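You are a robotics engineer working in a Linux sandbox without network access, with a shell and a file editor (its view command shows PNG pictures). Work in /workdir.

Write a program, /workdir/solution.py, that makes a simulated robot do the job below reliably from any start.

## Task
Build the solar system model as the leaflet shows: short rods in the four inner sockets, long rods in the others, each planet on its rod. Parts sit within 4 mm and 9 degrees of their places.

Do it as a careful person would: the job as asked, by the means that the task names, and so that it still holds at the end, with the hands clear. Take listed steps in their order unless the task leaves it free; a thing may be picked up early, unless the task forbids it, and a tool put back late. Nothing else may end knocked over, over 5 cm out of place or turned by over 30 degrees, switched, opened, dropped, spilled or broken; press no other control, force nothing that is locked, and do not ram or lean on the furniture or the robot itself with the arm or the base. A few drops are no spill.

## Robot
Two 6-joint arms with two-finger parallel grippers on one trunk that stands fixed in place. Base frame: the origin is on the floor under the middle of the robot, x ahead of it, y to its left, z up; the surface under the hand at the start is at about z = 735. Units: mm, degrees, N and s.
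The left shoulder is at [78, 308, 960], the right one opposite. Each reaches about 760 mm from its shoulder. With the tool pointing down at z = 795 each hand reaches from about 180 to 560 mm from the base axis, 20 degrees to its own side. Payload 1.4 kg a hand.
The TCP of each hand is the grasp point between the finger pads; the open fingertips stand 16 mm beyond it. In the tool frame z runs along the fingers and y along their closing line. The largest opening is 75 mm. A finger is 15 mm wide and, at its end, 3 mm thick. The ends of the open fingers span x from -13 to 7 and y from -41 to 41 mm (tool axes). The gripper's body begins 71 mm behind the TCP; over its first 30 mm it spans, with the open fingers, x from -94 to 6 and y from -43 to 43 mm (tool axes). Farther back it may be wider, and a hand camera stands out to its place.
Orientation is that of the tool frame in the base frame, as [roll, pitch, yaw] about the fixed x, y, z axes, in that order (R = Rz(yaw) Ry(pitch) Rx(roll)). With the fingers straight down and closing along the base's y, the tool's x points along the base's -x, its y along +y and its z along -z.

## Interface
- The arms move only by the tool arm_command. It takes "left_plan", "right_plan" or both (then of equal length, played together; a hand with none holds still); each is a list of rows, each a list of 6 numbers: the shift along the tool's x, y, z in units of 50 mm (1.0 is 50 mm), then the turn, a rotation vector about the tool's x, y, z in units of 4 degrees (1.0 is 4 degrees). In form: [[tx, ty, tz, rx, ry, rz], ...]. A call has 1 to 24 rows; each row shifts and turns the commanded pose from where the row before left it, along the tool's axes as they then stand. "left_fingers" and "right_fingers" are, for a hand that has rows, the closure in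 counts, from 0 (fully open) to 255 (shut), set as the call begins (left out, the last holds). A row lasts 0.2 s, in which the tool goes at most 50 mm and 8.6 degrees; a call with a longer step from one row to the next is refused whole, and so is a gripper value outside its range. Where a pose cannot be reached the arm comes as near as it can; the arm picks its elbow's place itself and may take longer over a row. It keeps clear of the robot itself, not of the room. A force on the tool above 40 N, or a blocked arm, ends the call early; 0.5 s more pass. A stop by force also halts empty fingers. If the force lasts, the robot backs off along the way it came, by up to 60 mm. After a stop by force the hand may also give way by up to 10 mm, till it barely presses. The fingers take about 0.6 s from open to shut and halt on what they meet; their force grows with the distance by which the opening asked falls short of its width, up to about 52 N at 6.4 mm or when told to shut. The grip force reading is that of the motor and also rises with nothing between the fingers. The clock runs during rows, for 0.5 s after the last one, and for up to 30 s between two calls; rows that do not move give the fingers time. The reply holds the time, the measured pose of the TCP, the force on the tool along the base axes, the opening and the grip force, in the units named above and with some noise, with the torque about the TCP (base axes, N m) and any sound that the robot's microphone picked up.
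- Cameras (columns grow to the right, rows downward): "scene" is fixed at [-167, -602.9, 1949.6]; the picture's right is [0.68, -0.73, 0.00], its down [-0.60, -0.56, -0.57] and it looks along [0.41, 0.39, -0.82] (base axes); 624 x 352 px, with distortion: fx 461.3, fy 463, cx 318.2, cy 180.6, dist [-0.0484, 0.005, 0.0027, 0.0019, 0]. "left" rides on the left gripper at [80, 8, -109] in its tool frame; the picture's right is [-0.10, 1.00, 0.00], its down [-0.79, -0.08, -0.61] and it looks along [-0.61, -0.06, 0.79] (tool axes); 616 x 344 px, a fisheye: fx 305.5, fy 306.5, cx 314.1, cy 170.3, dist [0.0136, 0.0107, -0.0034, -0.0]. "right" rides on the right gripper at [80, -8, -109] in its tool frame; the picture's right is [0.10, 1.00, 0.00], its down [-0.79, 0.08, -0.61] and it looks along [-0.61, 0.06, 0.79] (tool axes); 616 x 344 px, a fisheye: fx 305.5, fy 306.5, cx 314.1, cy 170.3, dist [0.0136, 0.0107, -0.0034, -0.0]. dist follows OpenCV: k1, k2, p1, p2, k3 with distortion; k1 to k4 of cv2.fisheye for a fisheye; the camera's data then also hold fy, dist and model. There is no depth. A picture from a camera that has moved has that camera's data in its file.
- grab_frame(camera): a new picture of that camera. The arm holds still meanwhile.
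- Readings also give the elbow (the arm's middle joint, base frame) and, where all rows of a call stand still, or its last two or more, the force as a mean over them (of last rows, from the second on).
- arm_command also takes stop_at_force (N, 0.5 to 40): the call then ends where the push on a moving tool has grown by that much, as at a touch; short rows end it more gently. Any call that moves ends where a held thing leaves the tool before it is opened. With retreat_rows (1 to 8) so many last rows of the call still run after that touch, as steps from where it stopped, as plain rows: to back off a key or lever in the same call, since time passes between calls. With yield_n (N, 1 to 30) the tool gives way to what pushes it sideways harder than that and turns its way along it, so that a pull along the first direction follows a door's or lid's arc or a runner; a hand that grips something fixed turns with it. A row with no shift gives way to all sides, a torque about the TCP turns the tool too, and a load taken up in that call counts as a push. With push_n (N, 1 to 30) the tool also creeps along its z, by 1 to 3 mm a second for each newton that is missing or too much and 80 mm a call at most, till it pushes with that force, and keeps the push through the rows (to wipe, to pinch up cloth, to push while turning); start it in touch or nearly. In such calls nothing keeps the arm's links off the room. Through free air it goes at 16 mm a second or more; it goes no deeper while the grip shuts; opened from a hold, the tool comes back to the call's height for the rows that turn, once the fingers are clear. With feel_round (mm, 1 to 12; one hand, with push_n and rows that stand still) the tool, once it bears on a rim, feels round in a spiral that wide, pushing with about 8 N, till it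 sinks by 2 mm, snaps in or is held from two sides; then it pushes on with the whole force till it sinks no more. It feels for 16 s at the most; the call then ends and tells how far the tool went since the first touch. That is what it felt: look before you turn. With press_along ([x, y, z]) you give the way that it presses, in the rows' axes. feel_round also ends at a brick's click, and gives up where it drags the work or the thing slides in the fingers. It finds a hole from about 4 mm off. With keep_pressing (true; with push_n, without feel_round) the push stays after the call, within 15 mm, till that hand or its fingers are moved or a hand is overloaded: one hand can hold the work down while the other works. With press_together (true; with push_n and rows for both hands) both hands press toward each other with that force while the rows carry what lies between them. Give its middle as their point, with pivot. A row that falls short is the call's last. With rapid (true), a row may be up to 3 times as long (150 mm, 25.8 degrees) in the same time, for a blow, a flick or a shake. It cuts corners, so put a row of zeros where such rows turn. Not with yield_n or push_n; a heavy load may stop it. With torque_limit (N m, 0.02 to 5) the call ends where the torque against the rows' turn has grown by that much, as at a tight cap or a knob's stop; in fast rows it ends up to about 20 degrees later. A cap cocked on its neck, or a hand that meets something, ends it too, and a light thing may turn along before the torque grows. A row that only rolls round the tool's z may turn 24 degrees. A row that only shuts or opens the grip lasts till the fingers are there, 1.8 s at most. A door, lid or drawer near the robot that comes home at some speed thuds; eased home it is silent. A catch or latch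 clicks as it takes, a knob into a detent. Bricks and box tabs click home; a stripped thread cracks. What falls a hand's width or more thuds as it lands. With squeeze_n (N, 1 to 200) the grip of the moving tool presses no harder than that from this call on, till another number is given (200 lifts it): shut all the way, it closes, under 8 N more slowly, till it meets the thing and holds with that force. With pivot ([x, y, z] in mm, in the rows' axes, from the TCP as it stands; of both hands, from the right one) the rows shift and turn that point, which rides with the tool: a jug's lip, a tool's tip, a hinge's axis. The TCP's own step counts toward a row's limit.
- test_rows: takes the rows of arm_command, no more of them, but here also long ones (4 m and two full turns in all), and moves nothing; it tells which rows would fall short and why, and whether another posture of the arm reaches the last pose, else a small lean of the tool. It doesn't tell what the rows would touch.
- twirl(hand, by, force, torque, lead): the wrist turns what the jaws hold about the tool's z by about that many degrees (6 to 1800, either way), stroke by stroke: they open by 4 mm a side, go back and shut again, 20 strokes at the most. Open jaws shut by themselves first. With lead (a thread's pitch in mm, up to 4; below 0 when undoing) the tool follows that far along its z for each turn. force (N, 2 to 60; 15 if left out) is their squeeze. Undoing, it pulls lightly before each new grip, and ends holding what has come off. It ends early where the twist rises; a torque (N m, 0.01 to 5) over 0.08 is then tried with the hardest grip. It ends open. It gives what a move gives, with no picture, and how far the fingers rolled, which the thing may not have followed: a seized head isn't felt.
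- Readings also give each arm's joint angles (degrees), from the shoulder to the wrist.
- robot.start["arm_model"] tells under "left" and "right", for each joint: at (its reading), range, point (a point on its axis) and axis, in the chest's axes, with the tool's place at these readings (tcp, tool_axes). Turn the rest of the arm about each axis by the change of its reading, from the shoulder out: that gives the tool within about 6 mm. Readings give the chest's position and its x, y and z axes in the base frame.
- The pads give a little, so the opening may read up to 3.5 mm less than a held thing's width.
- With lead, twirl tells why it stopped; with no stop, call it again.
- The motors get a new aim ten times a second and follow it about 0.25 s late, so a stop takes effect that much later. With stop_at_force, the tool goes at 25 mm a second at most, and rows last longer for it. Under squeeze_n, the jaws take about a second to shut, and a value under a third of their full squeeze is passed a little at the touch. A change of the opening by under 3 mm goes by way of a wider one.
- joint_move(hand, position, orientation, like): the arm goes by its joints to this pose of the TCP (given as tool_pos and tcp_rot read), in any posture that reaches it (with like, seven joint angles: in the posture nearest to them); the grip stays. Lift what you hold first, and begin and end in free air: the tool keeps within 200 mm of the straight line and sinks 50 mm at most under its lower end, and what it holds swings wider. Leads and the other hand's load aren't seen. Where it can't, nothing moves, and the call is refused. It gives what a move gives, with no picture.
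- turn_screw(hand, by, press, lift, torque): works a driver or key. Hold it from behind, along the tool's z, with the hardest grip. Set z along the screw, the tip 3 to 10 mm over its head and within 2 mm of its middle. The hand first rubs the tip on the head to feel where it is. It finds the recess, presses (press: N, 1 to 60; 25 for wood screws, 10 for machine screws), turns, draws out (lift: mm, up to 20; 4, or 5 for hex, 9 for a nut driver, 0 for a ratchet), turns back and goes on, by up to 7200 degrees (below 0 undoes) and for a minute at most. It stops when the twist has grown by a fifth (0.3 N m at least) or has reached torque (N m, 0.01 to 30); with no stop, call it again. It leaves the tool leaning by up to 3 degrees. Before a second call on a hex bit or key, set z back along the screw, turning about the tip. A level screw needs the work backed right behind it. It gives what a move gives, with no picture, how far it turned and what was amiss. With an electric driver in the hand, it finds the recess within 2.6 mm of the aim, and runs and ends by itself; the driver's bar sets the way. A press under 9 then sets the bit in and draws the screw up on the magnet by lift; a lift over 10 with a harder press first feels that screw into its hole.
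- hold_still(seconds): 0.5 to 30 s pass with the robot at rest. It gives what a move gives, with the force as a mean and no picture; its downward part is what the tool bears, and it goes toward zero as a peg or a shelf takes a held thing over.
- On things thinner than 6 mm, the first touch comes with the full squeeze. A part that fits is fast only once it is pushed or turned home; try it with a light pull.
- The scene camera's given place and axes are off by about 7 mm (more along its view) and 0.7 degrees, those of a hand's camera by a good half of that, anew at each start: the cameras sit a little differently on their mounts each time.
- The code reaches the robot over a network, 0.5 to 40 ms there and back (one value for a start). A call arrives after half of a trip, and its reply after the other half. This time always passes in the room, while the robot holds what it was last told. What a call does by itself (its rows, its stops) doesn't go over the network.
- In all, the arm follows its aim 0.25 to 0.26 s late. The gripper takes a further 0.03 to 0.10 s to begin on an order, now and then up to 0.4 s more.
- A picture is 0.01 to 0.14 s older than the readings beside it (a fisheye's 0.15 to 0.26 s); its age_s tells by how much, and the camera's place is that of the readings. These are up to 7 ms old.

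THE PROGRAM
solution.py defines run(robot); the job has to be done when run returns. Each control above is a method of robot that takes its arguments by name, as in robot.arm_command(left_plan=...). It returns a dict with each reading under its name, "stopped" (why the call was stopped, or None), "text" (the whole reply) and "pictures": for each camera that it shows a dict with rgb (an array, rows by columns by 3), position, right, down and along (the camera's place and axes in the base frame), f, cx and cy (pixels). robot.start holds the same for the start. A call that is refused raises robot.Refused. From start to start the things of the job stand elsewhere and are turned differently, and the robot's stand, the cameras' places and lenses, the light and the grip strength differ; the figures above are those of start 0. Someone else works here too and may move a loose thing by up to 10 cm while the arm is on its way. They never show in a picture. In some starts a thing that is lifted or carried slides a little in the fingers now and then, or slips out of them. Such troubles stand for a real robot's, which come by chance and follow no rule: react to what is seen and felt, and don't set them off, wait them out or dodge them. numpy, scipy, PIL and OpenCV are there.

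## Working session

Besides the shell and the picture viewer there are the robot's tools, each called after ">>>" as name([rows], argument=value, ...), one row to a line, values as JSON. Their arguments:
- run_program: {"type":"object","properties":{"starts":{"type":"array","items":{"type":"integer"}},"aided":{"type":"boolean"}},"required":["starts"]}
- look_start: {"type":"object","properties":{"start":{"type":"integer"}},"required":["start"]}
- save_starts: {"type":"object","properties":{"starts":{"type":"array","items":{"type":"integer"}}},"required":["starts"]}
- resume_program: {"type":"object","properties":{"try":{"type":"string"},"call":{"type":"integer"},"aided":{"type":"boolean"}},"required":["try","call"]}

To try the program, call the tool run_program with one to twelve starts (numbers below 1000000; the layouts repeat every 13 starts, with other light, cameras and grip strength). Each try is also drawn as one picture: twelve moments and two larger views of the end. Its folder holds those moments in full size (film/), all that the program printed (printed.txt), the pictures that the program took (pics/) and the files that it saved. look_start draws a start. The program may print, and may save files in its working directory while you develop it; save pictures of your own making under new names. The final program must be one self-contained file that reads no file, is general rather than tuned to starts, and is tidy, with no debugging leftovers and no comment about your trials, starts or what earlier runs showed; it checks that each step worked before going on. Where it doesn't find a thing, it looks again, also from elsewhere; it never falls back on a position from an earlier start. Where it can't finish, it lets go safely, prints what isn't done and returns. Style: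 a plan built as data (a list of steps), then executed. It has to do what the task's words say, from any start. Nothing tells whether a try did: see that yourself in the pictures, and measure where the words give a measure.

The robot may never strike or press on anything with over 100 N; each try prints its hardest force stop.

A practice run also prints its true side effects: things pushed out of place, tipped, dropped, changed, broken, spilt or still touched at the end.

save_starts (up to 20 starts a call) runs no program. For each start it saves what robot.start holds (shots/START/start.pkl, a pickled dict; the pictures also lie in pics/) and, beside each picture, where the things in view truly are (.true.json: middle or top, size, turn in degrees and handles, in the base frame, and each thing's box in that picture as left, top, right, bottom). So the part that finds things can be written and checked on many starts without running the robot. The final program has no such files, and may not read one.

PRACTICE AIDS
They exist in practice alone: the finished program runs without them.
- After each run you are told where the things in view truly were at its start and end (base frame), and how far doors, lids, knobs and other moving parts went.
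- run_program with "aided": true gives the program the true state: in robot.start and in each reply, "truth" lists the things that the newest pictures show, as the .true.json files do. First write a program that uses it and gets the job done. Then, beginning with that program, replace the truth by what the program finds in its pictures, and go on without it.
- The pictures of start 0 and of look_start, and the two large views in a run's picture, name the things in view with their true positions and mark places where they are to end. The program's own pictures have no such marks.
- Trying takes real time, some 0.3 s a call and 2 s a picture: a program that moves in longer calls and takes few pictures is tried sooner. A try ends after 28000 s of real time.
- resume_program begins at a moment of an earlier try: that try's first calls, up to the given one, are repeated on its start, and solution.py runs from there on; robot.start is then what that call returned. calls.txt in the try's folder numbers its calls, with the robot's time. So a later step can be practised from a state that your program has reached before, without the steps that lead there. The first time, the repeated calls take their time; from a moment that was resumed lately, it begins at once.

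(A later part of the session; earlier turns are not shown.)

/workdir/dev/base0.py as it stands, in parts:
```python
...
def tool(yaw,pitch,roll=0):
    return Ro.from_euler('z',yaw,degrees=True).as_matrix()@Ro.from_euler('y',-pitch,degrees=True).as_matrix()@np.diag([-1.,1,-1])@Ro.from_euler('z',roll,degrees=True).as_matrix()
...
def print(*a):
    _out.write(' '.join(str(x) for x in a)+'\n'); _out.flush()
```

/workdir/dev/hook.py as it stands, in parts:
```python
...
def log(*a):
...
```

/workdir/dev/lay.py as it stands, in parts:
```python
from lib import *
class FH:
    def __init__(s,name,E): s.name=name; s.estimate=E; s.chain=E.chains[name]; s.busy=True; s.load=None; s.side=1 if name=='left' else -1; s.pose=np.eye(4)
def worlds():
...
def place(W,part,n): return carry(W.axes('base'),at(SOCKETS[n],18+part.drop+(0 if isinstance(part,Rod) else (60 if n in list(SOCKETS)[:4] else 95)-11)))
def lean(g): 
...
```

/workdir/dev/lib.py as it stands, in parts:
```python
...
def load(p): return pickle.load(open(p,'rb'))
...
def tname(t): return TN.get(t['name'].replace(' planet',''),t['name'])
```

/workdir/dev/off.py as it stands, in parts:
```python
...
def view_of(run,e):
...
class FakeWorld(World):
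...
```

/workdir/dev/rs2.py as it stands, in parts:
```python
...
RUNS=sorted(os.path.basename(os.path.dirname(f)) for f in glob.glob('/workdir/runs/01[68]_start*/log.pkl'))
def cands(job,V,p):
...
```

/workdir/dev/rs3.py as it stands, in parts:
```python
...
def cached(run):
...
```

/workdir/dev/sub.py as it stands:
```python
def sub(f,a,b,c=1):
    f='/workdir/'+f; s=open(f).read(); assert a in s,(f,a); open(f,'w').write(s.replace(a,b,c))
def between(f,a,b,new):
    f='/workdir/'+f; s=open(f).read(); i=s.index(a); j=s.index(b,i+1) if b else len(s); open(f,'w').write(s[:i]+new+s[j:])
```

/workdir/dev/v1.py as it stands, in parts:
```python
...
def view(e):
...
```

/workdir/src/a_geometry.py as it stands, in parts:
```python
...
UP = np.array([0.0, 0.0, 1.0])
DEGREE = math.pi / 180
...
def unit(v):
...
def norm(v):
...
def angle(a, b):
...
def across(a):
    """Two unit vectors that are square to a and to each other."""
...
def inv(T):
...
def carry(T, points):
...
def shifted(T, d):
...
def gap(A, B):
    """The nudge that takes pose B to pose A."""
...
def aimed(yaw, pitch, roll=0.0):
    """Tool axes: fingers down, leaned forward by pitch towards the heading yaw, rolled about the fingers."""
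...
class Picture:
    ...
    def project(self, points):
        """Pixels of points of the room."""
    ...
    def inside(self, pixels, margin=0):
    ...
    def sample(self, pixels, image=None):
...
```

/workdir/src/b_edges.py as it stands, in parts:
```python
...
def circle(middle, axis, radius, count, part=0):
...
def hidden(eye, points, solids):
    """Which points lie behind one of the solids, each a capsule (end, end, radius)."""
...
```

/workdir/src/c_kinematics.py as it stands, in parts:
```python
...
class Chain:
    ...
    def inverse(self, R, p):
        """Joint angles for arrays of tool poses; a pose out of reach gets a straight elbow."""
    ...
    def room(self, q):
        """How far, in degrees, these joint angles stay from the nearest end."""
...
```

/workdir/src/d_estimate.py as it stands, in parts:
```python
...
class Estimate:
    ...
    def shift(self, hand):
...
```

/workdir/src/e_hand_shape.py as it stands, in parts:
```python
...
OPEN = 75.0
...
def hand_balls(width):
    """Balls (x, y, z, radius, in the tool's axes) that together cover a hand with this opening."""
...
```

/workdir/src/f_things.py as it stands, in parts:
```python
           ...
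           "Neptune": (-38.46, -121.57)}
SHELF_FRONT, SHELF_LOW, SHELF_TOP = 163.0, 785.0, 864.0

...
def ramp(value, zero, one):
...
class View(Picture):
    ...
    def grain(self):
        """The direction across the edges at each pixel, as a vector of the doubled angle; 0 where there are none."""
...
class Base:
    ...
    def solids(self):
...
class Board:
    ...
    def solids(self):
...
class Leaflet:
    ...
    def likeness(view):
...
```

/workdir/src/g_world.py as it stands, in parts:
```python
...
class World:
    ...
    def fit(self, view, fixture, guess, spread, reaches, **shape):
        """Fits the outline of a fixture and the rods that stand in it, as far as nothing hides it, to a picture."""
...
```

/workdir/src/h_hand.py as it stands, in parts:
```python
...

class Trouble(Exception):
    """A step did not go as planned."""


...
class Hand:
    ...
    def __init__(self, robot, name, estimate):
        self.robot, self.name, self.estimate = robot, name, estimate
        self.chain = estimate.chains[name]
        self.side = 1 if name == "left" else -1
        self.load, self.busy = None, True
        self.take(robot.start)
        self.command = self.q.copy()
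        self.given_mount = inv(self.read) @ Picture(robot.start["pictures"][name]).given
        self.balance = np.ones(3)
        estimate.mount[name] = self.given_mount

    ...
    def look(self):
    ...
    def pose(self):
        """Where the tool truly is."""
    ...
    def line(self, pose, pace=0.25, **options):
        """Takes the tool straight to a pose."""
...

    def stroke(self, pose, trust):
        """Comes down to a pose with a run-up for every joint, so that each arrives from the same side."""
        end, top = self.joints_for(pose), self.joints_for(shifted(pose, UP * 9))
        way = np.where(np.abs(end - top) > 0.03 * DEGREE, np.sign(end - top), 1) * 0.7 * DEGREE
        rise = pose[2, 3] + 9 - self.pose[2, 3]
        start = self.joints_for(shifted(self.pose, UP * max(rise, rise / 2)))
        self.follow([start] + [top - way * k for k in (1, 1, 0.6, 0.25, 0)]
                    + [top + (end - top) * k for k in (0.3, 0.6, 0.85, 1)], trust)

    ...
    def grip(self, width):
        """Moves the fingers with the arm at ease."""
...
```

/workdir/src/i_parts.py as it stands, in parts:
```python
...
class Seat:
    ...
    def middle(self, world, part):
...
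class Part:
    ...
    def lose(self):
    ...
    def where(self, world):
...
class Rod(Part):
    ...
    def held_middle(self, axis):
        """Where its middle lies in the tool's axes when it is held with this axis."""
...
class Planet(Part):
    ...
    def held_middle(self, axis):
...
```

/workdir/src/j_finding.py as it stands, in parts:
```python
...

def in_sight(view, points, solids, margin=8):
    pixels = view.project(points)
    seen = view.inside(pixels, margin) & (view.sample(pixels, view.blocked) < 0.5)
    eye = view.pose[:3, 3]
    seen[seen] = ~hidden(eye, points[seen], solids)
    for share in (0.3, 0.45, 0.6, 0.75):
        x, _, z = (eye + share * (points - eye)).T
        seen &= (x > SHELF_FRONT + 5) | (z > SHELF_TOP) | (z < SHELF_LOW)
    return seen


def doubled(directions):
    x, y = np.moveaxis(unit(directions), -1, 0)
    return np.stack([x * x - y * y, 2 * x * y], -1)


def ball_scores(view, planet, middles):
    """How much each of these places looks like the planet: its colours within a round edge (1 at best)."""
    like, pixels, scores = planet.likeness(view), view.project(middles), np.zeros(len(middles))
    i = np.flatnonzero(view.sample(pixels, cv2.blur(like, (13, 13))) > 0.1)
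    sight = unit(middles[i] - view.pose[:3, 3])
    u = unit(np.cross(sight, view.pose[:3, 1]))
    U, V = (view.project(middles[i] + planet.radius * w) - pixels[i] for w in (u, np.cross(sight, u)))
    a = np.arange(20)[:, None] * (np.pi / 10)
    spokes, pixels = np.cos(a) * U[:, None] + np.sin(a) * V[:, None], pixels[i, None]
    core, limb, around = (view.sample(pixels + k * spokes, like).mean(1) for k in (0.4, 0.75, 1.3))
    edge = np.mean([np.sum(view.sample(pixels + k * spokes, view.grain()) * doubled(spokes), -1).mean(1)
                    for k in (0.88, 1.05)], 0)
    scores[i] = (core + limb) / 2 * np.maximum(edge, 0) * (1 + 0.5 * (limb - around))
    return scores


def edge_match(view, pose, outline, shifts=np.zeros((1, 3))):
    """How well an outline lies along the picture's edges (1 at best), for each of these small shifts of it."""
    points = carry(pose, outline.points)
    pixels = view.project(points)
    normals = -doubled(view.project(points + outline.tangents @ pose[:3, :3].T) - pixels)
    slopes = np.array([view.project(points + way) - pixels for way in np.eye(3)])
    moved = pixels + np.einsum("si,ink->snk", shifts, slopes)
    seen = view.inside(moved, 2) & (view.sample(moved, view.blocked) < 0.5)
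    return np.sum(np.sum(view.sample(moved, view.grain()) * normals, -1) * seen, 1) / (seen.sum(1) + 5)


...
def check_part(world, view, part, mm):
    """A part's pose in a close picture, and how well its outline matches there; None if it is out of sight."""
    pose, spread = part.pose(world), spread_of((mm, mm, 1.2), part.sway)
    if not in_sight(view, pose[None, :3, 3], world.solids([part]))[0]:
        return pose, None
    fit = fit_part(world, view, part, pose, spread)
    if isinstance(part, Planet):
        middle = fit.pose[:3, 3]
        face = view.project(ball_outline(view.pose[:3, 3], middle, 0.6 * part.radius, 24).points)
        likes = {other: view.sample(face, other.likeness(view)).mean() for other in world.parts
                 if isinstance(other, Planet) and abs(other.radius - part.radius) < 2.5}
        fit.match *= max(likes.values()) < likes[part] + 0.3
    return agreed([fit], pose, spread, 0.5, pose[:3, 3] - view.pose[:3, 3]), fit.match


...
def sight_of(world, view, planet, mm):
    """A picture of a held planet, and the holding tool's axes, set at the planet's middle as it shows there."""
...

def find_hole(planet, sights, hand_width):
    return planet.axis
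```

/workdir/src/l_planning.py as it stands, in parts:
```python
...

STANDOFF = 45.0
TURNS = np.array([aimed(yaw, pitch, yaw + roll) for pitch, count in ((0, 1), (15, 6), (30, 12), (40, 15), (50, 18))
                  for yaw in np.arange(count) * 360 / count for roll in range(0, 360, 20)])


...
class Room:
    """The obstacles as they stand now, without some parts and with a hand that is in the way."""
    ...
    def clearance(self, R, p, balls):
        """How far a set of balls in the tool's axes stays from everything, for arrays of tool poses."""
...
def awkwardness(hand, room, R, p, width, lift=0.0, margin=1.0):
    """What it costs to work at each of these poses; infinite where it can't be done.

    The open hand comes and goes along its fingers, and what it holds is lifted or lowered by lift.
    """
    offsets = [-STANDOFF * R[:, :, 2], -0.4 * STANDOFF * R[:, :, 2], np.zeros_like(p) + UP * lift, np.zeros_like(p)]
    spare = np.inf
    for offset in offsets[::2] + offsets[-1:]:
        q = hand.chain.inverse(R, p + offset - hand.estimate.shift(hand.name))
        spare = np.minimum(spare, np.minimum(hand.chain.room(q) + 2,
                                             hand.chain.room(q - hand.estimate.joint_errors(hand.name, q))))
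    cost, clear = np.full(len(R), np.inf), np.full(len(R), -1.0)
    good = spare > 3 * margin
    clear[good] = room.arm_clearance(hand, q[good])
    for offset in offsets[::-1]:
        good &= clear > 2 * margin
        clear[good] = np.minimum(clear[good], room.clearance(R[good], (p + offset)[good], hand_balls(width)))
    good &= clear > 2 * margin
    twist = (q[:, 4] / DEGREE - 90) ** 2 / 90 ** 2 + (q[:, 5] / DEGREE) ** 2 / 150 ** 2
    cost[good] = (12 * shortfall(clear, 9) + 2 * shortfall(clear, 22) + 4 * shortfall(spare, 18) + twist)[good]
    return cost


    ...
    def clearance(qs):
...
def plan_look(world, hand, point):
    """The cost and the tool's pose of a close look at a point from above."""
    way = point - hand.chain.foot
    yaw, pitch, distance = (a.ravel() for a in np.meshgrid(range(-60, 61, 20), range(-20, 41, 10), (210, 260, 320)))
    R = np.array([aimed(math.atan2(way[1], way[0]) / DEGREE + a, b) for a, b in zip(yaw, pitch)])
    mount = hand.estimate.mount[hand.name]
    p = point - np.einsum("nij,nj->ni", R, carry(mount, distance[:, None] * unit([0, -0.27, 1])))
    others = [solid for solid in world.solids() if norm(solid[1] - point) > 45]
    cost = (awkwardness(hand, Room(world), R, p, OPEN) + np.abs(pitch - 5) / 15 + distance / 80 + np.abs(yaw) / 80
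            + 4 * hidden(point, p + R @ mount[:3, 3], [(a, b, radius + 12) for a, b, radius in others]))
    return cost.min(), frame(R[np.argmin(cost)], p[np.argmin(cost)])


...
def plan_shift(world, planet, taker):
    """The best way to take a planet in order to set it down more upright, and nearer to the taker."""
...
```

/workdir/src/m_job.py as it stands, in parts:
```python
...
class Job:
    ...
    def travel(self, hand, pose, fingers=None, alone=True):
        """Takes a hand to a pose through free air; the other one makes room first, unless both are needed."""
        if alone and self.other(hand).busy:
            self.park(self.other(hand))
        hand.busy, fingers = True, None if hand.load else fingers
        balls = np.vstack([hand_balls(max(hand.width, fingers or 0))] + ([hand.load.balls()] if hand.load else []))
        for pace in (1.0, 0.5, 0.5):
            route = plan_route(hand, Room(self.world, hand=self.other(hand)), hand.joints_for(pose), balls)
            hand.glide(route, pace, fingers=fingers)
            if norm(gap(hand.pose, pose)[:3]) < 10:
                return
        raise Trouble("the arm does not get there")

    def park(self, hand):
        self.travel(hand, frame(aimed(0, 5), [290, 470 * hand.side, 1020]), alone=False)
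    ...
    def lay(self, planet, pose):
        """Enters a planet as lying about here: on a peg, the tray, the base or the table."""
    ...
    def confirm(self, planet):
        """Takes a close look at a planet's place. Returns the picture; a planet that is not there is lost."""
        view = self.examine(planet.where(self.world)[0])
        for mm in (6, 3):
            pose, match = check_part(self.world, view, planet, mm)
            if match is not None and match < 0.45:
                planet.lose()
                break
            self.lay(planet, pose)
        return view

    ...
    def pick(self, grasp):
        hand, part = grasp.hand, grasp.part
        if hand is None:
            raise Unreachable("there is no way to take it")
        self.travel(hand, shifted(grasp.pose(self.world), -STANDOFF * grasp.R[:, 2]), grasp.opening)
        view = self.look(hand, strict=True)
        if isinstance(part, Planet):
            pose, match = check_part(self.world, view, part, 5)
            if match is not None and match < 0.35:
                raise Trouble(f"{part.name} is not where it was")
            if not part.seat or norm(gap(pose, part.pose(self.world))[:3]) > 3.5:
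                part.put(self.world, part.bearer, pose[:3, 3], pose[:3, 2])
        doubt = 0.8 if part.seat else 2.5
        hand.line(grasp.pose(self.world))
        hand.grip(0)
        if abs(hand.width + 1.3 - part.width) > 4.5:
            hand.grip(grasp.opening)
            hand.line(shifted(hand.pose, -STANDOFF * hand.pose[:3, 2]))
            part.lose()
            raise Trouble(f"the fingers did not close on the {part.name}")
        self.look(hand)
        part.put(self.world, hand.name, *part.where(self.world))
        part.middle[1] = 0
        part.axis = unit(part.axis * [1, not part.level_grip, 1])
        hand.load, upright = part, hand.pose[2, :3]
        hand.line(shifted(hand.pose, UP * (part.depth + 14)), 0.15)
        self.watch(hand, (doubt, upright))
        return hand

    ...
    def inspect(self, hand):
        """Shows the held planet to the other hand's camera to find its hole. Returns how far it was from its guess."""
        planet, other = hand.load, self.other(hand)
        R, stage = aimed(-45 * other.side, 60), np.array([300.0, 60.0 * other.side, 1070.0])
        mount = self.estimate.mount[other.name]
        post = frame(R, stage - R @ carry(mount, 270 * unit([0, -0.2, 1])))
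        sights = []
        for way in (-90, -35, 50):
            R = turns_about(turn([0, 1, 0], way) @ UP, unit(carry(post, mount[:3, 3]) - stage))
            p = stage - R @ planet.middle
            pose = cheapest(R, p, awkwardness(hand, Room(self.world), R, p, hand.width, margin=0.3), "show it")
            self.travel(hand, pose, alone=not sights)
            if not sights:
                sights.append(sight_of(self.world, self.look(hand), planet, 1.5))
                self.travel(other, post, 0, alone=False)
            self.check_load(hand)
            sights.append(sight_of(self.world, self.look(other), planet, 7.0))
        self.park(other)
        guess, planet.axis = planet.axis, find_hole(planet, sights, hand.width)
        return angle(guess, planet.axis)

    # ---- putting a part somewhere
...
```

View /workdir/v/a.png

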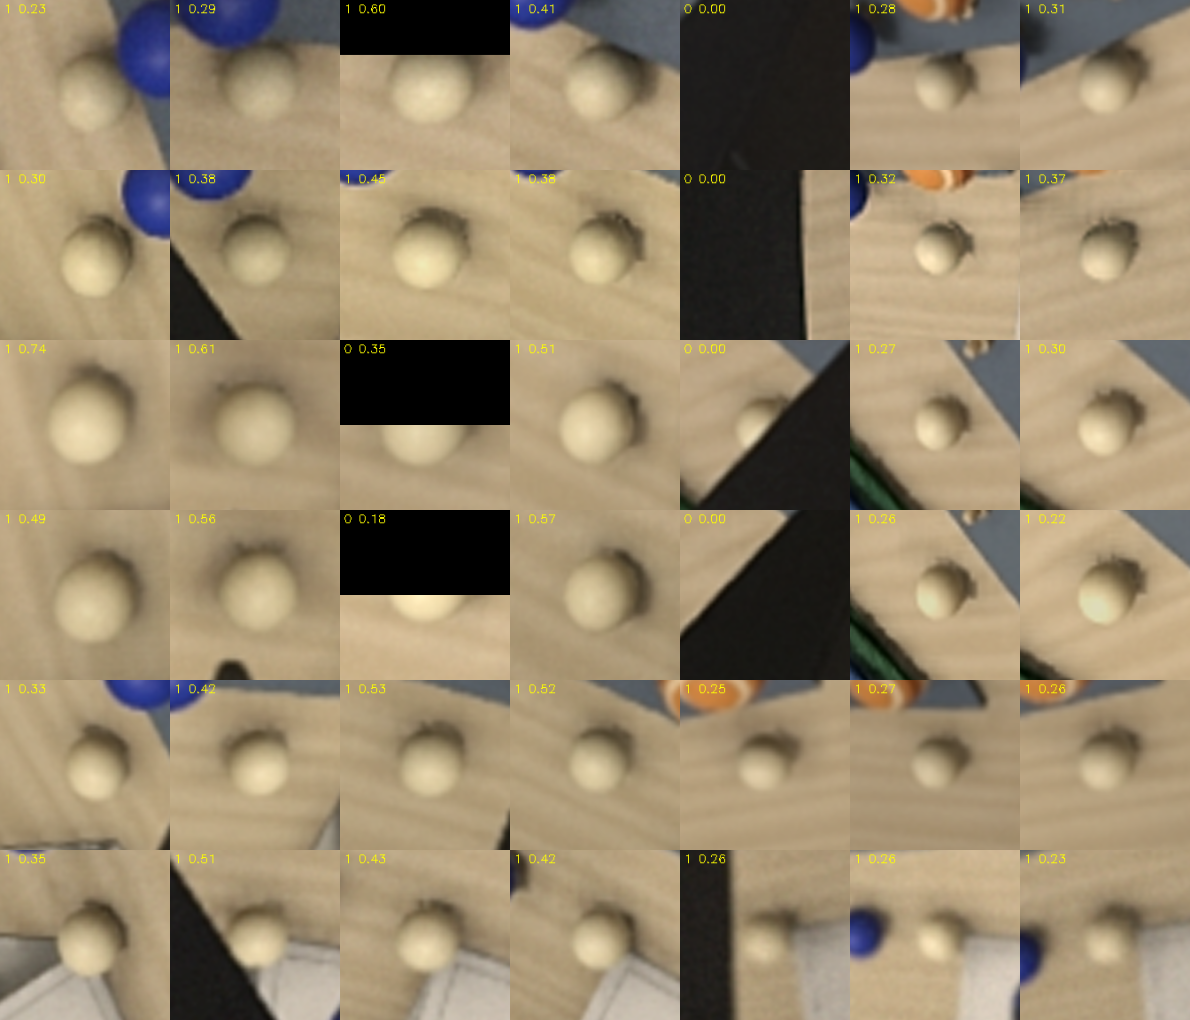

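```bash
cd /workdir/dev; cat > rs4.py <<'E'
from rs3 import *
def shade(view,p,m):
    sight=unit(m-view.pose[:3,3]); u,v=across(sight); a=np.arange(20)[:,None]*np.pi/10; d=np.cos(a)*u+np.sin(a)*v
    N=np.vstack([k*d-math.sqrt(1-k*k)*sight for k in (.4,.75,.88)]); L=view.sample(view.project(m+p.radius*N),view.light); z=N[:,2]-N[:,2].mean(); L=L-L.mean()
    return (z@L)/(z@z),(z@L)/norm(z)/norm(L)
R={}
for run in RUNS[:16:2]+['018_start46']:
    job,V,truth=cached(run); W=job.world
    for n,p in job.planets.items():
        m=p.where(W)[0]
        if run=='018_start46' and n=='Venus': m=np.array([561,-243,748.])
        R.setdefault(n,[]).extend(shade(v,p,m) for v in V if in_sight(v,m[None],W.solids([p]))[0])
    p=job.planets['Venus']; t=np.array(truth['Venus']['centre']); p.lose()
    for m,c in cands(job,V,p):
        if norm(m-t)>15: R.setdefault('false',[]).extend(shade(v,p,m) for v in V if in_sight(v,m[None],W.solids([p]))[0])
for n,r in R.items(): print(n,len(r),np.percentile(r,[5,25,50,75,95],axis=0).T.ravel())
E
time python3 rs4.py
```

```text
Mercury 28 [0.28 0.52 0.64 0.73 0.9  0.63 0.82 0.92 0.96 0.97]
Venus 54 [0.38 0.47 0.56 0.62 0.69 0.79 0.88 0.91 0.94 0.96]
Earth 24 [0.69 0.81 0.85 0.98 1.18 0.8  0.89 0.92 0.94 0.95]
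Mars 25 [0.53 0.69 0.79 0.97 1.1  0.64 0.8  0.87 0.93 0.94]
Jupiter 47 [0.32 0.49 0.57 0.64 0.76 0.54 0.69 0.75 0.83 0.87]
Saturn 45 [0.07 0.12 0.19 0.25 0.4  0.3  0.43 0.61 0.73 0.86]
Uranus 32 [0.46 0.59 0.69 0.82 0.92 0.84 0.93 0.95 0.96 0.98]
Neptune 50 [0.52 0.61 0.67 0.73 0.84 0.83 0.85 0.89 0.92 0.94]
false 106 [-0.32 -0.03  0.    0.03  0.08 -0.56 -0.29  0.01  0.34  0.79]
real	0m19.023s
user	0m19.363s
sys	0m0.343s
```

```bash
cd /workdir/dev; python3 - <<'E'
from sub import *
f='src/j_finding.py'
between(f,"def in_sight(","def doubled(",'''def behind_shelf(eyes, points):
    """Whether the robot's own shelf lies between these eyes and points."""
    x, _, z = np.array([eyes + share * (points - eyes) for share in np.linspace(0.2, 0.8, 7)]).T
    return np.any((x < SHELF_FRONT) & (z < SHELF_TOP) & (z > SHELF_LOW), -1)


def in_sight(view, points, solids, margin=8):
    pixels, eye = view.project(points), view.pose[:3, 3]
    seen = view.inside(pixels, margin) & (view.sample(pixels, view.blocked) < 0.5)
    seen[seen] = ~hidden(eye, points[seen], solids) & ~behind_shelf(eye, points[seen])
    return seen


''')
between(f,"def ball_scores(","def edge_match(",'''def spokes_of(view, planet, middles):
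    """For balls at these places: their pixels, the pixel steps to their limbs, and those steps' ways in the room."""
    sight = unit(middles - view.pose[:3, 3])
    u = unit(np.cross(sight, view.pose[:3, 1]))
    ways = np.stack([u, np.cross(sight, u)], 1)
    pixels, round_trip = view.project(middles)[:, None], circle(np.zeros(3), UP, 1, 20).points[:, :2]
    return pixels, round_trip @ (view.project(middles[:, None] + planet.radius * ways) - pixels), round_trip @ ways


def shading(view, planet, middles):
    """How much these places darken downward, as a ball does that is lit from above (0 to 1)."""
    if planet.ring:
        return np.ones(len(middles))
    pixels, spokes, ways = spokes_of(view, planet, middles)
    rise = -unit(middles - view.pose[:3, 3])[:, 2:]
    shares = (0.4, 0.75, 0.88)
    upward = np.hstack([k * ways[..., 2] + math.sqrt(1 - k * k) * rise for k in shares])
    upward -= upward.mean(1, keepdims=True)
    light = np.hstack([view.sample(pixels + k * spokes, view.light) for k in shares])
    return ramp(np.sum(upward * light, 1) / np.sum(upward * upward, 1), 0.05, 0.3)


def ball_scores(view, planet, middles):
    """How much each of these places looks like the planet: its colours within a round edge (1 at best)."""
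    like, scores = planet.likeness(view), np.zeros(len(middles))
    i = np.flatnonzero(view.sample(view.project(middles), cv2.blur(like, (13, 13))) > 0.1)
    pixels, spokes, _ = spokes_of(view, planet, middles[i])
    core, limb, around = (view.sample(pixels + k * spokes, like).mean(1) for k in (0.4, 0.75, 1.3))
    edge = np.mean([np.sum(view.sample(pixels + k * spokes, view.grain()) * doubled(spokes), -1).mean(1)
                    for k in (0.88, 1.05)], 0)
    scores[i] = (core + limb) / 2 * np.maximum(edge, 0) * (1 + 0.5 * (limb - around))
    i = np.flatnonzero(scores > 0.03)
    scores[i] *= 0.3 + 0.7 * shading(view, planet, middles[i])
    return scores


''')
sub(f,'''        fit.match *= max(likes.values()) < likes[part] + 0.3
''','''        fit.match += 0.3 * shading(view, part, middle[None])[0] - 0.15
        fit.match *= max(likes.values()) < likes[part] + 0.3
''')
between(f,"def find_hole(",None,'''def hole_scores(planet, sight, axes, hand_width):
    """How much a picture of a held planet speaks for (over 0) or against each of these axes in the tool.

    The hole shows as a spot that is darker than the flat all round it.
    """
    view, T = sight
    eye = carry(inv(T), view.pose[:3, 3])
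    facing = -axes @ unit(eye) - planet.drop / norm(eye)
    some, scores = np.flatnonzero(facing > 0.2), np.zeros(len(axes))
    u = unit(np.cross(axes[some], unit(eye) + [0.01, 0.02, 0.03]))
    spokes = circle(np.zeros(3), UP, 1, 12).points[:, :2] @ np.stack([u, np.cross(axes[some], u)], 1)
    flat = -planet.drop * axes[some, None]
    fingers = [(ball[:3] - planet.middle, ball[:3] - planet.middle, ball[3]) for ball in hand_balls(hand_width)]
    light, seen = [], []
    for radius in (0.5 * planet.HOLE, (planet.HOLE + planet.FLAT) / 2):
        points = flat + radius * spokes
        pixels = view.project(carry(T, points))
        light.append(view.sample(pixels, np.log(view.rgb.mean(2) + 6)))
        seen.append(~hidden(eye, points.reshape(-1, 3), fingers).reshape(len(some), -1)
                    & (view.sample(pixels, view.blocked) < 0.5))
    darker = np.tanh((light[1] - light[0].mean(1, keepdims=True)) / 0.6)
    darker = np.where(darker > 0, darker, 3 * darker)
    scores[some] = np.mean((darker - 0.3) * seen[1], 1) * seen[0].mean(1) ** 2 * ramp(facing[some], 0.2, 0.6)
    return scores


def find_hole(planet, sights, hand_width):
    """The axis of a held planet in the tool's axes; where no hole shows, it is put on the side least seen."""
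    if planet.ring:
        axes = np.array([planet.axis, -planet.axis])
        return axes[np.argmax(sum(hole_scores(planet, sight, axes, hand_width) for sight in sights))]
    z, around = np.linspace(-1, 1, 5000), np.arange(5000) * math.pi * (3 - math.sqrt(5))
    axes = np.column_stack([np.sqrt(1 - z * z) * np.cos(around), np.sqrt(1 - z * z) * np.sin(around), z])
    scores = sum(hole_scores(planet, sight, axes, hand_width) for sight in sights)
    near = axes @ axes[np.argmax(scores)] > math.cos(20 * DEGREE)
    return unit(np.exp((scores[near] - scores.max()) / 0.1) @ axes[near])
''')
sub('src/f_things.py',"SHELF_FRONT, SHELF_LOW, SHELF_TOP = 163.0, 785.0, 864.0","SHELF_FRONT, SHELF_LOW, SHELF_TOP = 169.0, 785.0, 866.0")
E
cat > h3.py <<'E'
from off import *
import time
for run in sys.argv[1:]:
    L=load(f'/workdir/runs/{run}/log.pkl'); E={e['n']:e for e in L['pics']}
    for name,axis,S,a,r in L['sights']:
        sights=[]
        for k,(n,T) in enumerate(S):
            v=view_of(run,E[n]); W=FakeWorld(E[n]); p=W.planets[name]; p.axis=axis; sights.append(sight_of(W,v,p,4 if k else 1.5))
        t=time.time(); ax=find_hole(p,sights,*a); t=time.time()-t
        z,around=np.linspace(-1,1,5000),np.arange(5000)*math.pi*(3-math.sqrt(5)); A=np.column_stack([np.sqrt(1-z*z)*np.cos(around),np.sqrt(1-z*z)*np.sin(around),z])
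        sc=np.array([hole_scores(p,s,A,*a) for s in sights]); k=np.argmax(A@ax); far=A@ax<math.cos(.6)
        tr=[]
        for (n,T) in S:
            t_=[t for t in E[n]['truth'] if tname(t)==name]
            if t_: tr.append(round(angle(T[:3,:3]@ax,UP)-t_[0]['tilt']))
        print(run[-2:],f'{name:8s} dev {angle(ax,axis):5.1f} scores',sc[:,k],f'other {sc.sum(0)[far].max():.2f} single {sc[:,far].max():.2f} tilt err',tr,f'{t:.1f}s')
E
python3 h3.py 018_start40 018_start42 018_start46 018_start51
```

```text
40 Earth    dev   1.2 scores [0.   0.   0.68 0.66] other 0.07 single 0.07 tilt err [1, 1, 1, 0] 1.4s
40 Mercury  dev   1.6 scores [0.   0.   0.68 0.67] other 0.10 single 0.10 tilt err [0, 0, 0, 1] 1.5s
40 Jupiter  dev   2.0 scores [0.   0.   0.61 0.68] other 0.12 single 0.12 tilt err [-1, -1, 0, -1] 1.2s
40 Saturn   dev   0.0 scores [0.   0.   0.25 0.68] other 0.05 single 0.15 tilt err [1, 1, 0, -1] 0.1s
40 Venus    dev   2.1 scores [0.  0.  0.  0.7] other 0.03 single 0.03 tilt err [-2, -2, -2, 0] 1.1s
40 Mars     dev 151.9 scores [0.   0.18 0.   0.  ] other 0.08 single 0.13 tilt err [2, 2, 4, -5] 1.3s
40 Uranus   dev   2.6 scores [0.   0.   0.69 0.63] other 0.06 single 0.06 tilt err [0, 0, -1, 0] 1.2s
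40 Neptune  dev   2.2 scores [0.   0.   0.64 0.69] other 0.06 single 0.06 tilt err [] 1.4s
42 Earth    dev   1.3 scores [0.   0.   0.69 0.24] other 0.08 single 0.08 tilt err [0, 0, 0, 1] 1.4s
42 Mercury  dev   0.2 scores [0.   0.   0.69 0.69] other 0.02 single 0.02 tilt err [-1, -1, 0, 0] 1.3s
42 Jupiter  dev   2.1 scores [0.   0.   0.22 0.69] other 0.06 single 0.08 tilt err [-2, -1, -1, -1] 1.3sTraceback (most recent call last):
  File "/workdir/dev/h3.py", line 9, in <module>
    t=time.time(); ax=find_hole(p,sights,*a); t=time.time()-t
                      ~~~~~~~~~^^^^^^^^^^^^^
  File "/workdir/src/j_finding.py", line 241, in find_hole
    return axes[np.argmax(sum(hole_scores(planet, sight, axes, hand_width) for sight in sights))]
                          ~~~^^^^^^^^^^^^^^^^^^^^^^^^^^^^^^^^^^^^^^^^^^^^^^^^^^^^^^^^^^^^^^^^^^
  File "/workdir/src/j_finding.py", line 241, in <genexpr>
    return axes[np.argmax(sum(hole_scores(planet, sight, axes, hand_width) for sight in sights))]
                              ~~~~~~~~~~~^^^^^^^^^^^^^^^^^^^^^^^^^^^^^^^^^
  File "/workdir/src/j_finding.py", line 229, in hole_scores
    seen.append(~hidden(eye, points.reshape(-1, 3), fingers).reshape(len(some), -1)
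                 ~~~~~~~~~~~~~~~~~~~~~~~~~~~~~~~~~~~~~~~~~~~~~~~~~~~^^^^^^^^^^^^^^^
ValueError: cannot reshape array of size 0 into shape (0,newaxis)
```

```bash
cd /workdir/dev; python3 - <<'E'
from sub import *
f='src/j_finding.py'
sub(f,"""    fingers = [(ball[:3] - planet.middle, ball[:3] - planet.middle, ball[3]) for ball in hand_balls(hand_width)]
""","""    hand = [(ball[:3], ball[:3], ball[3]) for ball in hand_balls(hand_width) - [*planet.middle, 0]
            if norm(ball[:3] - eye) > 50]
""")
sub(f,"""        seen.append(~hidden(eye, points.reshape(-1, 3), fingers).reshape(len(some), -1)
                    & (view.sample(pixels, view.blocked) < 0.5))""","""        covered = hidden(eye, points.reshape(-1, 3), hand).reshape(points.shape[:2])
        seen.append(~covered & (view.sample(pixels, view.blocked) < 0.5))""")
E
python3 h3.py 018_start40 018_start42 018_start46 018_start51 | sed 's/  */ /g'
```

```text
40 Earth dev 1.2 scores [0. 0. 0.68 0.66] other 0.07 single 0.07 tilt err [1, 1, 1, 0] 0.9s
40 Mercury dev 1.6 scores [0. 0. 0.68 0.67] other 0.10 single 0.10 tilt err [0, 0, 0, 1] 0.8s
40 Jupiter dev 2.0 scores [0. 0. 0.61 0.68] other 0.15 single 0.15 tilt err [-1, -1, 0, -1] 0.7s
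40 Saturn dev 0.0 scores [0. 0. 0.25 0.68] other 0.05 single 0.15 tilt err [1, 1, 0, -1] 0.0s
40 Venus dev 2.1 scores [0. 0. 0. 0.7] other 0.05 single 0.05 tilt err [-2, -2, -2, 0] 0.8s
40 Mars dev 148.8 scores [-0.07 0.18 0. 0. ] other 0.09 single 0.13 tilt err [0, 0, 4, -7] 0.9s
40 Uranus dev 2.6 scores [0. 0. 0.69 0.63] other 0.07 single 0.07 tilt err [0, 0, -1, 0] 0.9s
40 Neptune dev 2.2 scores [0. 0. 0.64 0.69] other 0.13 single 0.13 tilt err [] 0.8s
42 Earth dev 1.3 scores [0. 0. 0.69 0.24] other 0.14 single 0.14 tilt err [0, 0, 0, 1] 0.8s
42 Mercury dev 0.2 scores [0. 0. 0.69 0.69] other 0.09 single 0.09 tilt err [-1, -1, 0, 0] 0.8s
42 Jupiter dev 2.1 scores [0. 0. 0.22 0.69] other 0.09 single 0.09 tilt err [-2, -1, -1, -1] 0.8s
42 Saturn dev 0.0 scores [0. 0. 0.68 0.42] other 0.07 single 0.07 tilt err [1, 0, 1, 0] 0.0s
42 Venus dev 1.0 scores [0. 0. 0.69 0.66] other 0.02 single 0.02 tilt err [-1, -1, -1, 1] 0.8s
42 Mars dev 0.7 scores [0. 0. 0.68 0.68] other 0.13 single 0.13 tilt err [1, 1, 1, 0] 0.8s
42 Uranus dev 43.2 scores [0. 0. 0.51 0.4 ] other 0.06 single 0.06 tilt err [-2, -2, -3, 0] 0.8s
42 Neptune dev 129.5 scores [0.54 0. 0. 0. ] other 0.11 single 0.11 tilt err [] 0.8s
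46 Earth dev 159.6 scores [0.65 0. 0. 0. ] other 0.12 single 0.12 tilt err [5, 5, 5, -6] 0.8s
46 Mercury dev 1.1 scores [0. 0. 0.69 0.66] other 0.06 single 0.06 tilt err [0, 0, 0, 1] 0.8s
46 Jupiter dev 1.3 scores [0. 0. 0.69 0.6 ] other 0.15 single 0.15 tilt err [0, 0, 0, 1] 0.8s
46 Saturn dev 0.0 scores [0. 0. 0.69 0.6 ] other 0.09 single 0.09 tilt err [0, 0, 0, 0] 0.0s
46 Uranus dev 0.4 scores [0. 0. 0.69 0.64] other 0.10 single 0.10 tilt err [-1, -1, -1, 1] 0.8s
46 Neptune dev 0.8 scores [0. 0. 0.68 0.66] other 0.11 single 0.11 tilt err [0, 0, 0, 1] 0.8s
51 Earth dev 1.8 scores [0. 0. 0.69 0.64] other 0.19 single 0.19 tilt err [0, 0, 0, 0] 0.8s
51 Mercury dev 1.7 scores [0. 0. 0.69 0.69] other 0.09 single 0.09 tilt err [-1, -1, -1, 2] 0.9s
51 Jupiter dev 108.2 scores [0.68 0. 0. 0. ] other 0.10 single 0.13 tilt err [0, 0, -3, 3] 0.8s
51 Saturn dev 0.0 scores [0. 0. 0.69 0.61] other 0.17 single 0.17 tilt err [0, 0, 0, -1] 0.0s
51 Venus dev 1.1 scores [0. 0. 0.69 0.65] other 0.07 single 0.07 tilt err [0, 0, -1, -1] 0.8s
51 Mars dev 1.2 scores [0. 0. 0.69 0.68] other 0.11 single 0.11 tilt err [0, 0, 0, 1] 0.8s
51 Uranus dev 2.6 scores [0. 0. 0.68 0.66] other 0.06 single 0.06 tilt err [0, 0, 0, 1] 0.8s
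51 Neptune dev 2.4 scores [0. 0. 0.65 0.69] other 0.13 single 0.13 tilt err [-1, -1, 0, -1] 0.8s
```

```bash
cd /workdir/dev; grep -c "def shading\|def hole_scores\|def behind_shelf\|covered = hidden" ../src/j_finding.py; python3 - <<'E'
from sub import *
sub('src/j_finding.py',"np.mean((darker - 0.3) * seen[1], 1)","np.mean((darker - 0.5) * seen[1], 1)")
f='src/l_planning.py'
sub(f,"""    cost = (awkwardness(hand, Room(world), R, p, OPEN) + np.abs(pitch - 5) / 15 + distance / 80 + np.abs(yaw) / 80
            + 4 * hidden(point, p + R @ mount[:3, 3], [(a, b, radius + 12) for a, b, radius in others]))
""","""    eyes = p + R @ mount[:3, 3]
    cost = (awkwardness(hand, Room(world), R, p, OPEN) + np.abs(pitch - 5) / 15 + distance / 80 + np.abs(yaw) / 80
            + 4 * hidden(point, eyes, [(a, b, radius + 12) for a, b, radius in others])
            + 8 * behind_shelf(eyes, point - [25, 0, 0]))
""")
sub(f,"""    good = spare > 3 * margin
""","""    good = spare > 3 * margin
    for pose in hand.balked:
        good &= (np.linalg.norm(p - pose[:3, 3], axis=1) > 60) | (np.einsum("nij,ij->n", R, pose[:3, :3]) < 2.85)
""")
f='src/h_hand.py'
sub(f,"self.load, self.busy = None, True","self.load, self.busy, self.balked = None, True, []")
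sub(f,'''    def stroke(self, pose, trust):''','''    def reached(self, pose, mm):
        """Whether the tool has come this near to a pose; one that it hasn't is not planned for again."""
        if norm(gap(self.pose, pose)[:3]) > mm:
            self.balked.append(pose)
            return False
        return True

    def stroke(self, pose, trust):''')
f='src/m_job.py'
sub(f,"""            if norm(gap(hand.pose, pose)[:3]) < 10:
                return
        raise Trouble("the arm does not get there")
""","""            if norm(gap(hand.pose, pose)[:3]) < 10:
                break
        if not hand.reached(pose, 10):
            raise Trouble("the arm does not get there")
""")
sub(f,'''        """Takes a close look at a planet's place. Returns the picture; a planet that is not there is lost."""''','''        """Takes a close look at a planet's place. Returns the picture; a planet that doesn't show there is lost."""''')
sub(f,"if match is not None and match < 0.45:\n                planet.lose()","if match is None or match < 0.45:\n                planet.lose()")
sub(f,"""            if match is not None and match < 0.35:
                raise""","""            if match is not None and match < 0.35:
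                part.lose()
                raise""")
sub(f,"""        hand.line(grasp.pose(self.world))
        hand.grip(0)
""","""        hand.line(grasp.pose(self.world))
        if not hand.reached(grasp.pose(self.world), 7):
            hand.back_off()
            raise Trouble(f"the hand does not get to the {part.name}")
        hand.grip(0)
""")
sub(f,"""            hand.line(shifted(hand.pose, -STANDOFF * hand.pose[:3, 2]))
            part.lose()""","""            hand.back_off()
            part.lose()""")
sub(f,"""        hand.line(shifted(hand.pose, -STANDOFF * hand.pose[:3, 2]))
""","""        hand.back_off()
""")
sub('src/h_hand.py','''    def reached(self''','''    def back_off(self):
        self.line(shifted(self.pose, -STANDOFF * self.pose[:3, 2]))

    def reached(self''')
sub('src/l_planning.py',"STANDOFF = 45.0\n","")
sub('src/h_hand.py',"class Trouble(Exception):","STANDOFF = 45.0\n\n\nclass Trouble(Exception):")
sub(f,"unit([0, -0.2, 1])","unit([0, -0.28, 1])")
sub(f,"self.look(other), planet, 7.0)","self.look(other), planet, 4.0)")
sub(f,"""        guess, planet.axis = planet.axis, find_hole(planet, sights, hand.width)
        return angle(guess, planet.axis)
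""","""        axis = find_hole(planet, sights, hand.width)
        off = angle(axis, planet.axis)
        if off > 4:
            planet.axis = axis
        return off
""")
sub('dev/lay.py',"s.load=None;","s.load=None; s.balked=[];")
E
python3 h3.py 018_start40 018_start42 018_start46 018_start51 | sed 's/  */ /g' | awk '$4>4'; cat q4.py; time python3 q4.py | cut -c1-200
```

```text
4
40 Mars dev 126.4 scores [0.01 0. 0. 0. ] other 0.00 single 0.07 tilt err [38, 38, 62, -34] 1.3s
42 Uranus dev 43.7 scores [0. 0. 0.36 0.28] other 0.01 single 0.01 tilt err [-2, -2, -2, 0] 0.8s
42 Neptune dev 129.4 scores [0.34 0. 0. 0. ] other 0.05 single 0.05 tilt err [] 0.8s
46 Earth dev 159.4 scores [0.45 0. 0. 0. ] other 0.04 single 0.04 tilt err [4, 4, 4, -5] 0.8s
51 Jupiter dev 108.2 scores [0.48 0. 0. 0. ] other 0.02 single 0.02 tilt err [0, 0, -3, 3] 0.7s
from lay import *
import time
N=list(SOCKETS)
for k,W,rods,planets in worlds():
    s=f'{k:2d}'; t0=time.time()
    for n,kind in [(n,'short rod') for n in N[:4]]+[(n,'') for n in N[:4]]+[(n,'long rod') for n in N[4:]]+[(n,'') for n in N[4:]]:
        parts=[r for r in rods if r.name==kind and r.bearer=='rack'] if kind else [planets[n]]
        pl=place(W,parts[0],n); axes,later=seating_costs(W,parts[0],pl); g=best_grasp(W,parts,axes,later); ideal=min(c.min() for c in later.values())
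        s+=' |'+(n[:2] if not kind else 'r')+(f' {g.hand.name[0]}{lean(g):.0f} {g.cost:.1f}/{ideal:.1f}' if g.hand else f' --/{ideal:.1f}')
        (g.part or parts[0]).put(W,'base',pl,UP)
    print(s,round(time.time()-t0))
 0 |r l15 0.3/0.1 |r r15 0.3/0.1 |r l15 0.3/0.1 |r r23 0.4/0.1 |Me r7 0.8/0.3 |Ve r7 0.2/0.1 |Ea r-0 0.5/0.1 |Ma r7 0.7/0.2 |r l30 0.3/0.1 |r r45 2.5/0.1 |r l15 0.0/0.0 |r l45 2.5/0.0 |Ju r30 0.6/0.3 
 1 |r l7 0.2/0.1 |r l7 0.2/0.1 |r l15 0.3/0.1 |r l23 0.4/0.2 |Me l38 2.6/0.3 |Ve r38 2.8/0.1 |Ea l23 1.8/0.1 |Ma l23 1.1/0.2 |r l23 0.1/0.1 |r l30 0.4/0.4 |r l15 0.0/0.0 |r l23 0.1/0.0 |Ju l45 2.9/0.1
 2 |r l7 0.2/0.1 |r l7 0.2/0.1 |r l15 0.3/0.1 |r l15 0.3/0.1 |Me r30 1.6/0.3 |Ve r30 2.0/0.1 |Ea r15 0.8/0.1 |Ma l15 0.9/0.2 |r l15 0.0/0.0 |r l30 0.3/0.3 |r l7 0.0/0.0 |r l15 0.0/0.0 |Ju r45 2.9/0.0 
 3 |r l7 0.2/0.1 |r l7 0.2/0.1 |r l7 0.3/0.1 |r l15 0.3/0.1 |Me l-0 0.6/0.3 |Ve r15 0.8/0.1 |Ea r-15 2.0/0.1 |Ma l23 1.1/0.2 |r l15 0.0/0.0 |r l30 0.3/0.3 |r l7 0.0/0.0 |r l15 0.0/0.0 |Ju r53 5.4/0.0 
 4 |r l7 0.2/0.1 |r l15 0.3/0.1 |r l7 0.2/0.1 |r l30 0.6/0.1 |Me r23 1.1/0.3 |Ve r45 5.0/0.1 |Ea r7 0.6/0.1 |Ma r7 0.9/0.2 |r l30 0.3/0.3 |r l45 2.6/0.3 |r l7 0.0/0.0 |r l30 0.3/0.0 |Ju r38 1.9/0.3 |S
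 5 |r l7 0.2/0.1 |r l7 0.2/0.1 |r l7 0.3/0.1 |r r23 0.4/0.1 |Me r-0 0.6/0.3 |Ve r-0 0.6/0.1 |Ea r-7 0.6/0.1 |Ma r-15 2.7/0.2 |r l7 0.0/0.0 |r l30 0.3/0.0 |r l7 0.0/0.0 |r l23 0.1/0.0 |Ju r15 0.0/0.0 |
 6 |r l-0 0.2/0.1 |r l-0 0.2/0.1 |r l7 0.3/0.1 |r l7 0.4/0.1 |Me r-15 1.6/0.3 |Ve r-0 0.5/0.1 |Ea r-15 1.3/0.1 |Ma --/0.2 |r l7 0.0/0.0 |r l15 0.0/0.0 |r l7 0.0/0.0 |r l15 0.0/0.0 |Ju r23 0.1/0.0 |Sa 
 7 |r l7 0.2/0.1 |r l7 0.2/0.1 |r l15 0.3/0.1 |r l15 0.3/0.1 |Me r15 1.3/0.3 |Ve r15 0.8/0.1 |Ea r-23 1.3/0.1 |Ma r-7 1.2/0.2 |r l7 0.0/0.0 |r l15 0.0/0.0 |r l7 0.0/0.0 |r l7 0.0/0.0 |Ju l38 1.2/0.0 |
 8 |r l7 0.2/0.1 |r l7 0.2/0.1 |r l7 0.3/0.1 |r l15 0.3/0.1 |Me l23 1.1/0.3 |Ve r7 0.6/0.1 |Ea r-7 0.9/0.1 |Ma r-0 1.0/0.2 |r l7 0.0/0.0 |r l15 0.0/0.0 |r l7 0.0/0.0 |r l7 0.0/0.0 |Ju r38 1.1/0.0 |Sa 
 9 |r l7 0.2/0.1 |r l7 0.2/0.1 |r l15 0.3/0.1 |r l15 0.3/0.1 |Me r-15 8.9/0.3 |Ve r-0 0.6/0.1 |Ea r7 0.9/0.1 |Ma r7 0.7/0.2 |r l7 0.0/0.0 |r l23 0.1/0.1 |r l7 0.0/0.0 |r l15 0.0/0.0 |Ju r30 1.0/0.0 |S
10 |r l7 0.2/0.1 |r l7 0.2/0.1 |r l15 0.3/0.1 |r l23 0.4/0.1 |Me r7 0.7/0.3 |Ve r15 1.4/0.1 |Ea r-0 0.5/0.1 |Ma r-15 1.7/0.2 |r l7 0.0/0.0 |r l30 0.3/0.0 |r l7 0.0/0.0 |r l23 0.1/0.0 |Ju r23 0.1/0.0 |
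11 |r l7 0.2/0.1 |r l7 0.2/0.1 |r l15 0.3/0.1 |r l23 0.4/0.1 |Me r23 1.1/0.3 |Ve r7 0.6/0.1 |Ea r15 1.2/0.1 |Ma r15 0.9/0.2 |r l15 0.0/0.0 |r l30 0.3/0.3 |r l7 0.0/0.0 |r l23 0.1/0.0 |Ju r38 1.1/0.0 |
12 |r l7 0.2/0.1 |r l7 0.2/0.1 |r l15 0.3/0.1 |r l15 0.3/0.1 |Me l-0 0.6/0.3 |Ve r7 0.6/0.1 |Ea r7 0.8/0.1 |Ma r7 0.8/0.2 |r l7 0.0/0.0 |r l23 0.1/0.1 |r l7 0.0/0.0 |r l15 0.0/0.0 |Ju r38 1.4/0.0 |Sa 
real	1m25.181s
user	1m21.456s
sys	0m3.899s
```

```bash
cd /workdir/dev; python3 - <<'E'
from sub import *
sub('src/j_finding.py',"np.mean((darker - 0.5) * seen[1], 1)","np.mean((darker - 0.4) * seen[1], 1)")
E
python3 h3.py 018_start40 | sed 's/  */ /g' | awk '$4>4'
cat > q10.py <<'E'
from lay import *
for k,W,rods,planets in worlds():
    for n,p in planets.items():
        m=p.where(W)[0]
        if m[0]<225 or (k,n)==(9,'Mercury'):
            g=plan_shift(W,p,W.hands['right']); c,T=plan_look(W,W.hands['right'],m)
            print(k,n,m.round(),f'{g.cost:.1f}',g.hand and (g.hand.name,g.R[:,2],g.R[:,0],g.opening),f'look {c:.1f}',T[:3,3].round())
E
python3 q10.py
```

```text
40 Mars dev 128.0 scores [ 0.03 -0. 0. 0. ] other 0.03 single 0.13 tilt err [39, 39, 60, -33] 0.9s
5 Mars [ 223. -248.  747.] 2.8 ('right', array([-0.26,  0.  , -0.97]), array([-0.97,  0.  ,  0.26]), 43.0) look 3.6 [ 233. -241.  822.]
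6 Mercury [ 216. -381.  745.] 1.7 ('right', array([-0.13,  0.22, -0.97]), array([-0.48,  0.84,  0.26]), 40.0) look 3.6 [ 227. -388.  825.]
6 Earth [ 209. -293.  757.] 1.2 ('right', array([-0.22,  0.13, -0.97]), array([-0.84,  0.48,  0.26]), 48.0) look 4.2 [ 219. -303.  838.]
6 Mars [ 167. -239.  747.] inf None look 14.1 [ 194. -236.  823.]
7 Earth [ 211. -305.  749.] 1.6 ('right', array([-0.26,  0.  , -0.97]), array([-0.97,  0.  ,  0.26]), 48.0) look 4.2 [ 222. -300.  836.]
9 Mercury [ 228. -259.  745.] 9.0 ('right', array([-0.26,  0.  , -0.97]), array([-0.97,  0.  ,  0.26]), 40.0) look 3.5 [ 233. -255.  824.]
10 Mars [ 220. -245.  747.] 1.8 ('right', array([-0.26,  0.  , -0.97]), array([-0.97,  0.  ,  0.26]), 43.0) look 3.6 [ 235. -238.  830.]
```

```bash
cd /workdir/dev; grep -n "PICK Mars" -A6 ../runs/016_start32/out.txt | sed 's/  */ /g' | cut -c1-160 | head -12; cat > q11.py <<'E'
from lay import *
for k,W,rods,planets in worlds():
    if k not in (6,9): continue
    p=planets['Mars' if k==6 else 'Mercury']; m=p.where(W)[0]; h=W.hands['right']; room=Room(W,[p])
    print(k,m,'near',[(n,(q.where(W)[0]-m).round()) for n,q in planets.items() if 0<norm(q.where(W)[0]-m)<90],'tray',carry(inv(W.axes('tray')),m))
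    R=np.array([aimed(y,pi,y+r) for pi in range(0,61,5) for y in range(0,360,15) for r in range(0,360,10)]); P=m-R@p.held_middle(UP)
    q=h.chain.inverse(R,P-h.estimate.shift('right')); sp=h.chain.room(q); q2=h.chain.inverse(R,P-45*R[:,:,2]-h.estimate.shift('right')); q3=h.chain.inverse(R,P+UP*21-h.estimate.shift('right'))
    ok=sp>0; R,P,sp,q,q2,q3=R[ok],P[ok],sp[ok],q[ok],q2[ok],q3[ok]; B=hand_balls(p.width+8)
    c=np.array([room.clearance(R,P+o,B) for o in (0,UP*21,-18*R[:,:,2],-45*R[:,:,2])]).T
    for i in np.argsort(-np.minimum(c.min(1),np.minimum(sp,h.chain.room(q2))))[:5]: print(R[i,:,2],R[i,:,0],c[i],sp[i].round(),h.chain.room(q2[i]).round(),np.degrees(q[i]).round())
E
python3 q11.py
```

```text
203: 171 317 PICK Mars right cost 7.4 open 43.0 pitch 23 [ 170. -238. 746.] table
204- 173 328 travel right [ 190. -235. 794.] err [2.33 0.53 0.13]
205- 174 328 measure Mars 1 [ 171.97 -237.26 745.47] moved [ 2.07 0.91 -0.05] tilt 0 sure 1.00 true [174.0, -238.0, 748.0] tilt 0 z [735.0, 760.0]
206- 175 331 line err [-1.28 -0.85 -0.37] F [ 0.8 -0.2 1.9]
207- 176 332 grip 0 25.2
208- 178 335 line err [ 2.39 0.3 -0.09] F [-0.6 -0.9 -1.9]
209- 179 335 fit 19/40 [19] [-0.98 0.09 -0.95]
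6 [ 167.22 -238.95  746.54] near [('Earth', array([ 42., -55.,  11.])), ('Uranus', array([86., 15., 14.]))] tray [-171.97   31.89   11.54]
[-0.33 -0.09 -0.94] [-0.94  0.02  0.33] [-1.59 -2.48  4.1   4.63] 34.0 39.0 [ 19.  25. 141.  33.  89.  19.]
[-0.3  -0.17 -0.94] [-0.95  0.03  0.3 ] [-2.45 -2.55  3.    3.73] 34.0 39.0 [ 23.  25. 141.  34.  92.  23.]
[-0.34  0.   -0.94] [-0.94 -0.    0.34] [-2.67 -1.92  3.66  5.09] 33.0 38.0 [ 15.  25. 142.  32.  85.  14.]
[-0.5   0.   -0.87] [-0.85 -0.17  0.49] [-2.76 -1.69  6.71  8.79] 42.0 35.0 [ 15.  35. 133.  41.  82.   3.]
[-0.48 -0.13 -0.87] [-0.86 -0.14  0.5 ] [-1.72 -2.77  7.1   7.96] 43.0 34.0 [ 20.  36. 132.  42.  87.  10.]
9 [ 227.88 -259.19  744.75] near [('Earth', array([ 26., -62.,   5.])), ('Mars', array([26., 54., 10.]))] tray [-162.51  -37.75    9.75]
[-0.34  0.   -0.94] [-0.94 -0.    0.34] [ 2.66 22.72 16.99 30.  ] 49.0 38.0 [  7.  35. 126.  39.  88.   7.]
[-0.25  0.07 -0.97] [-0.97 -0.01  0.25] [ 2.65 24.87 21.21 30.  ] 43.0 44.0 [  5.  30. 132.  33.  85.   4.]
[-0.25 -0.07 -0.97] [-0.97  0.01  0.25] [ 2.6  22.55 19.6  29.52] 44.0 43.0 [ 10.  30. 131.  34.  91.  10.]
[-0.17  0.   -0.98] [-0.98 -0.    0.17] [ 2.53 21.96 20.31 29.44] 39.0 43.0 [  8.  26. 136.  28.  89.   8.]
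[-0.26  0.   -0.97] [-0.97 -0.    0.26] [ 2.52 23.68 20.45 30.  ] 44.0 43.0 [  7.  30. 131.  34.  88.   7.]
```

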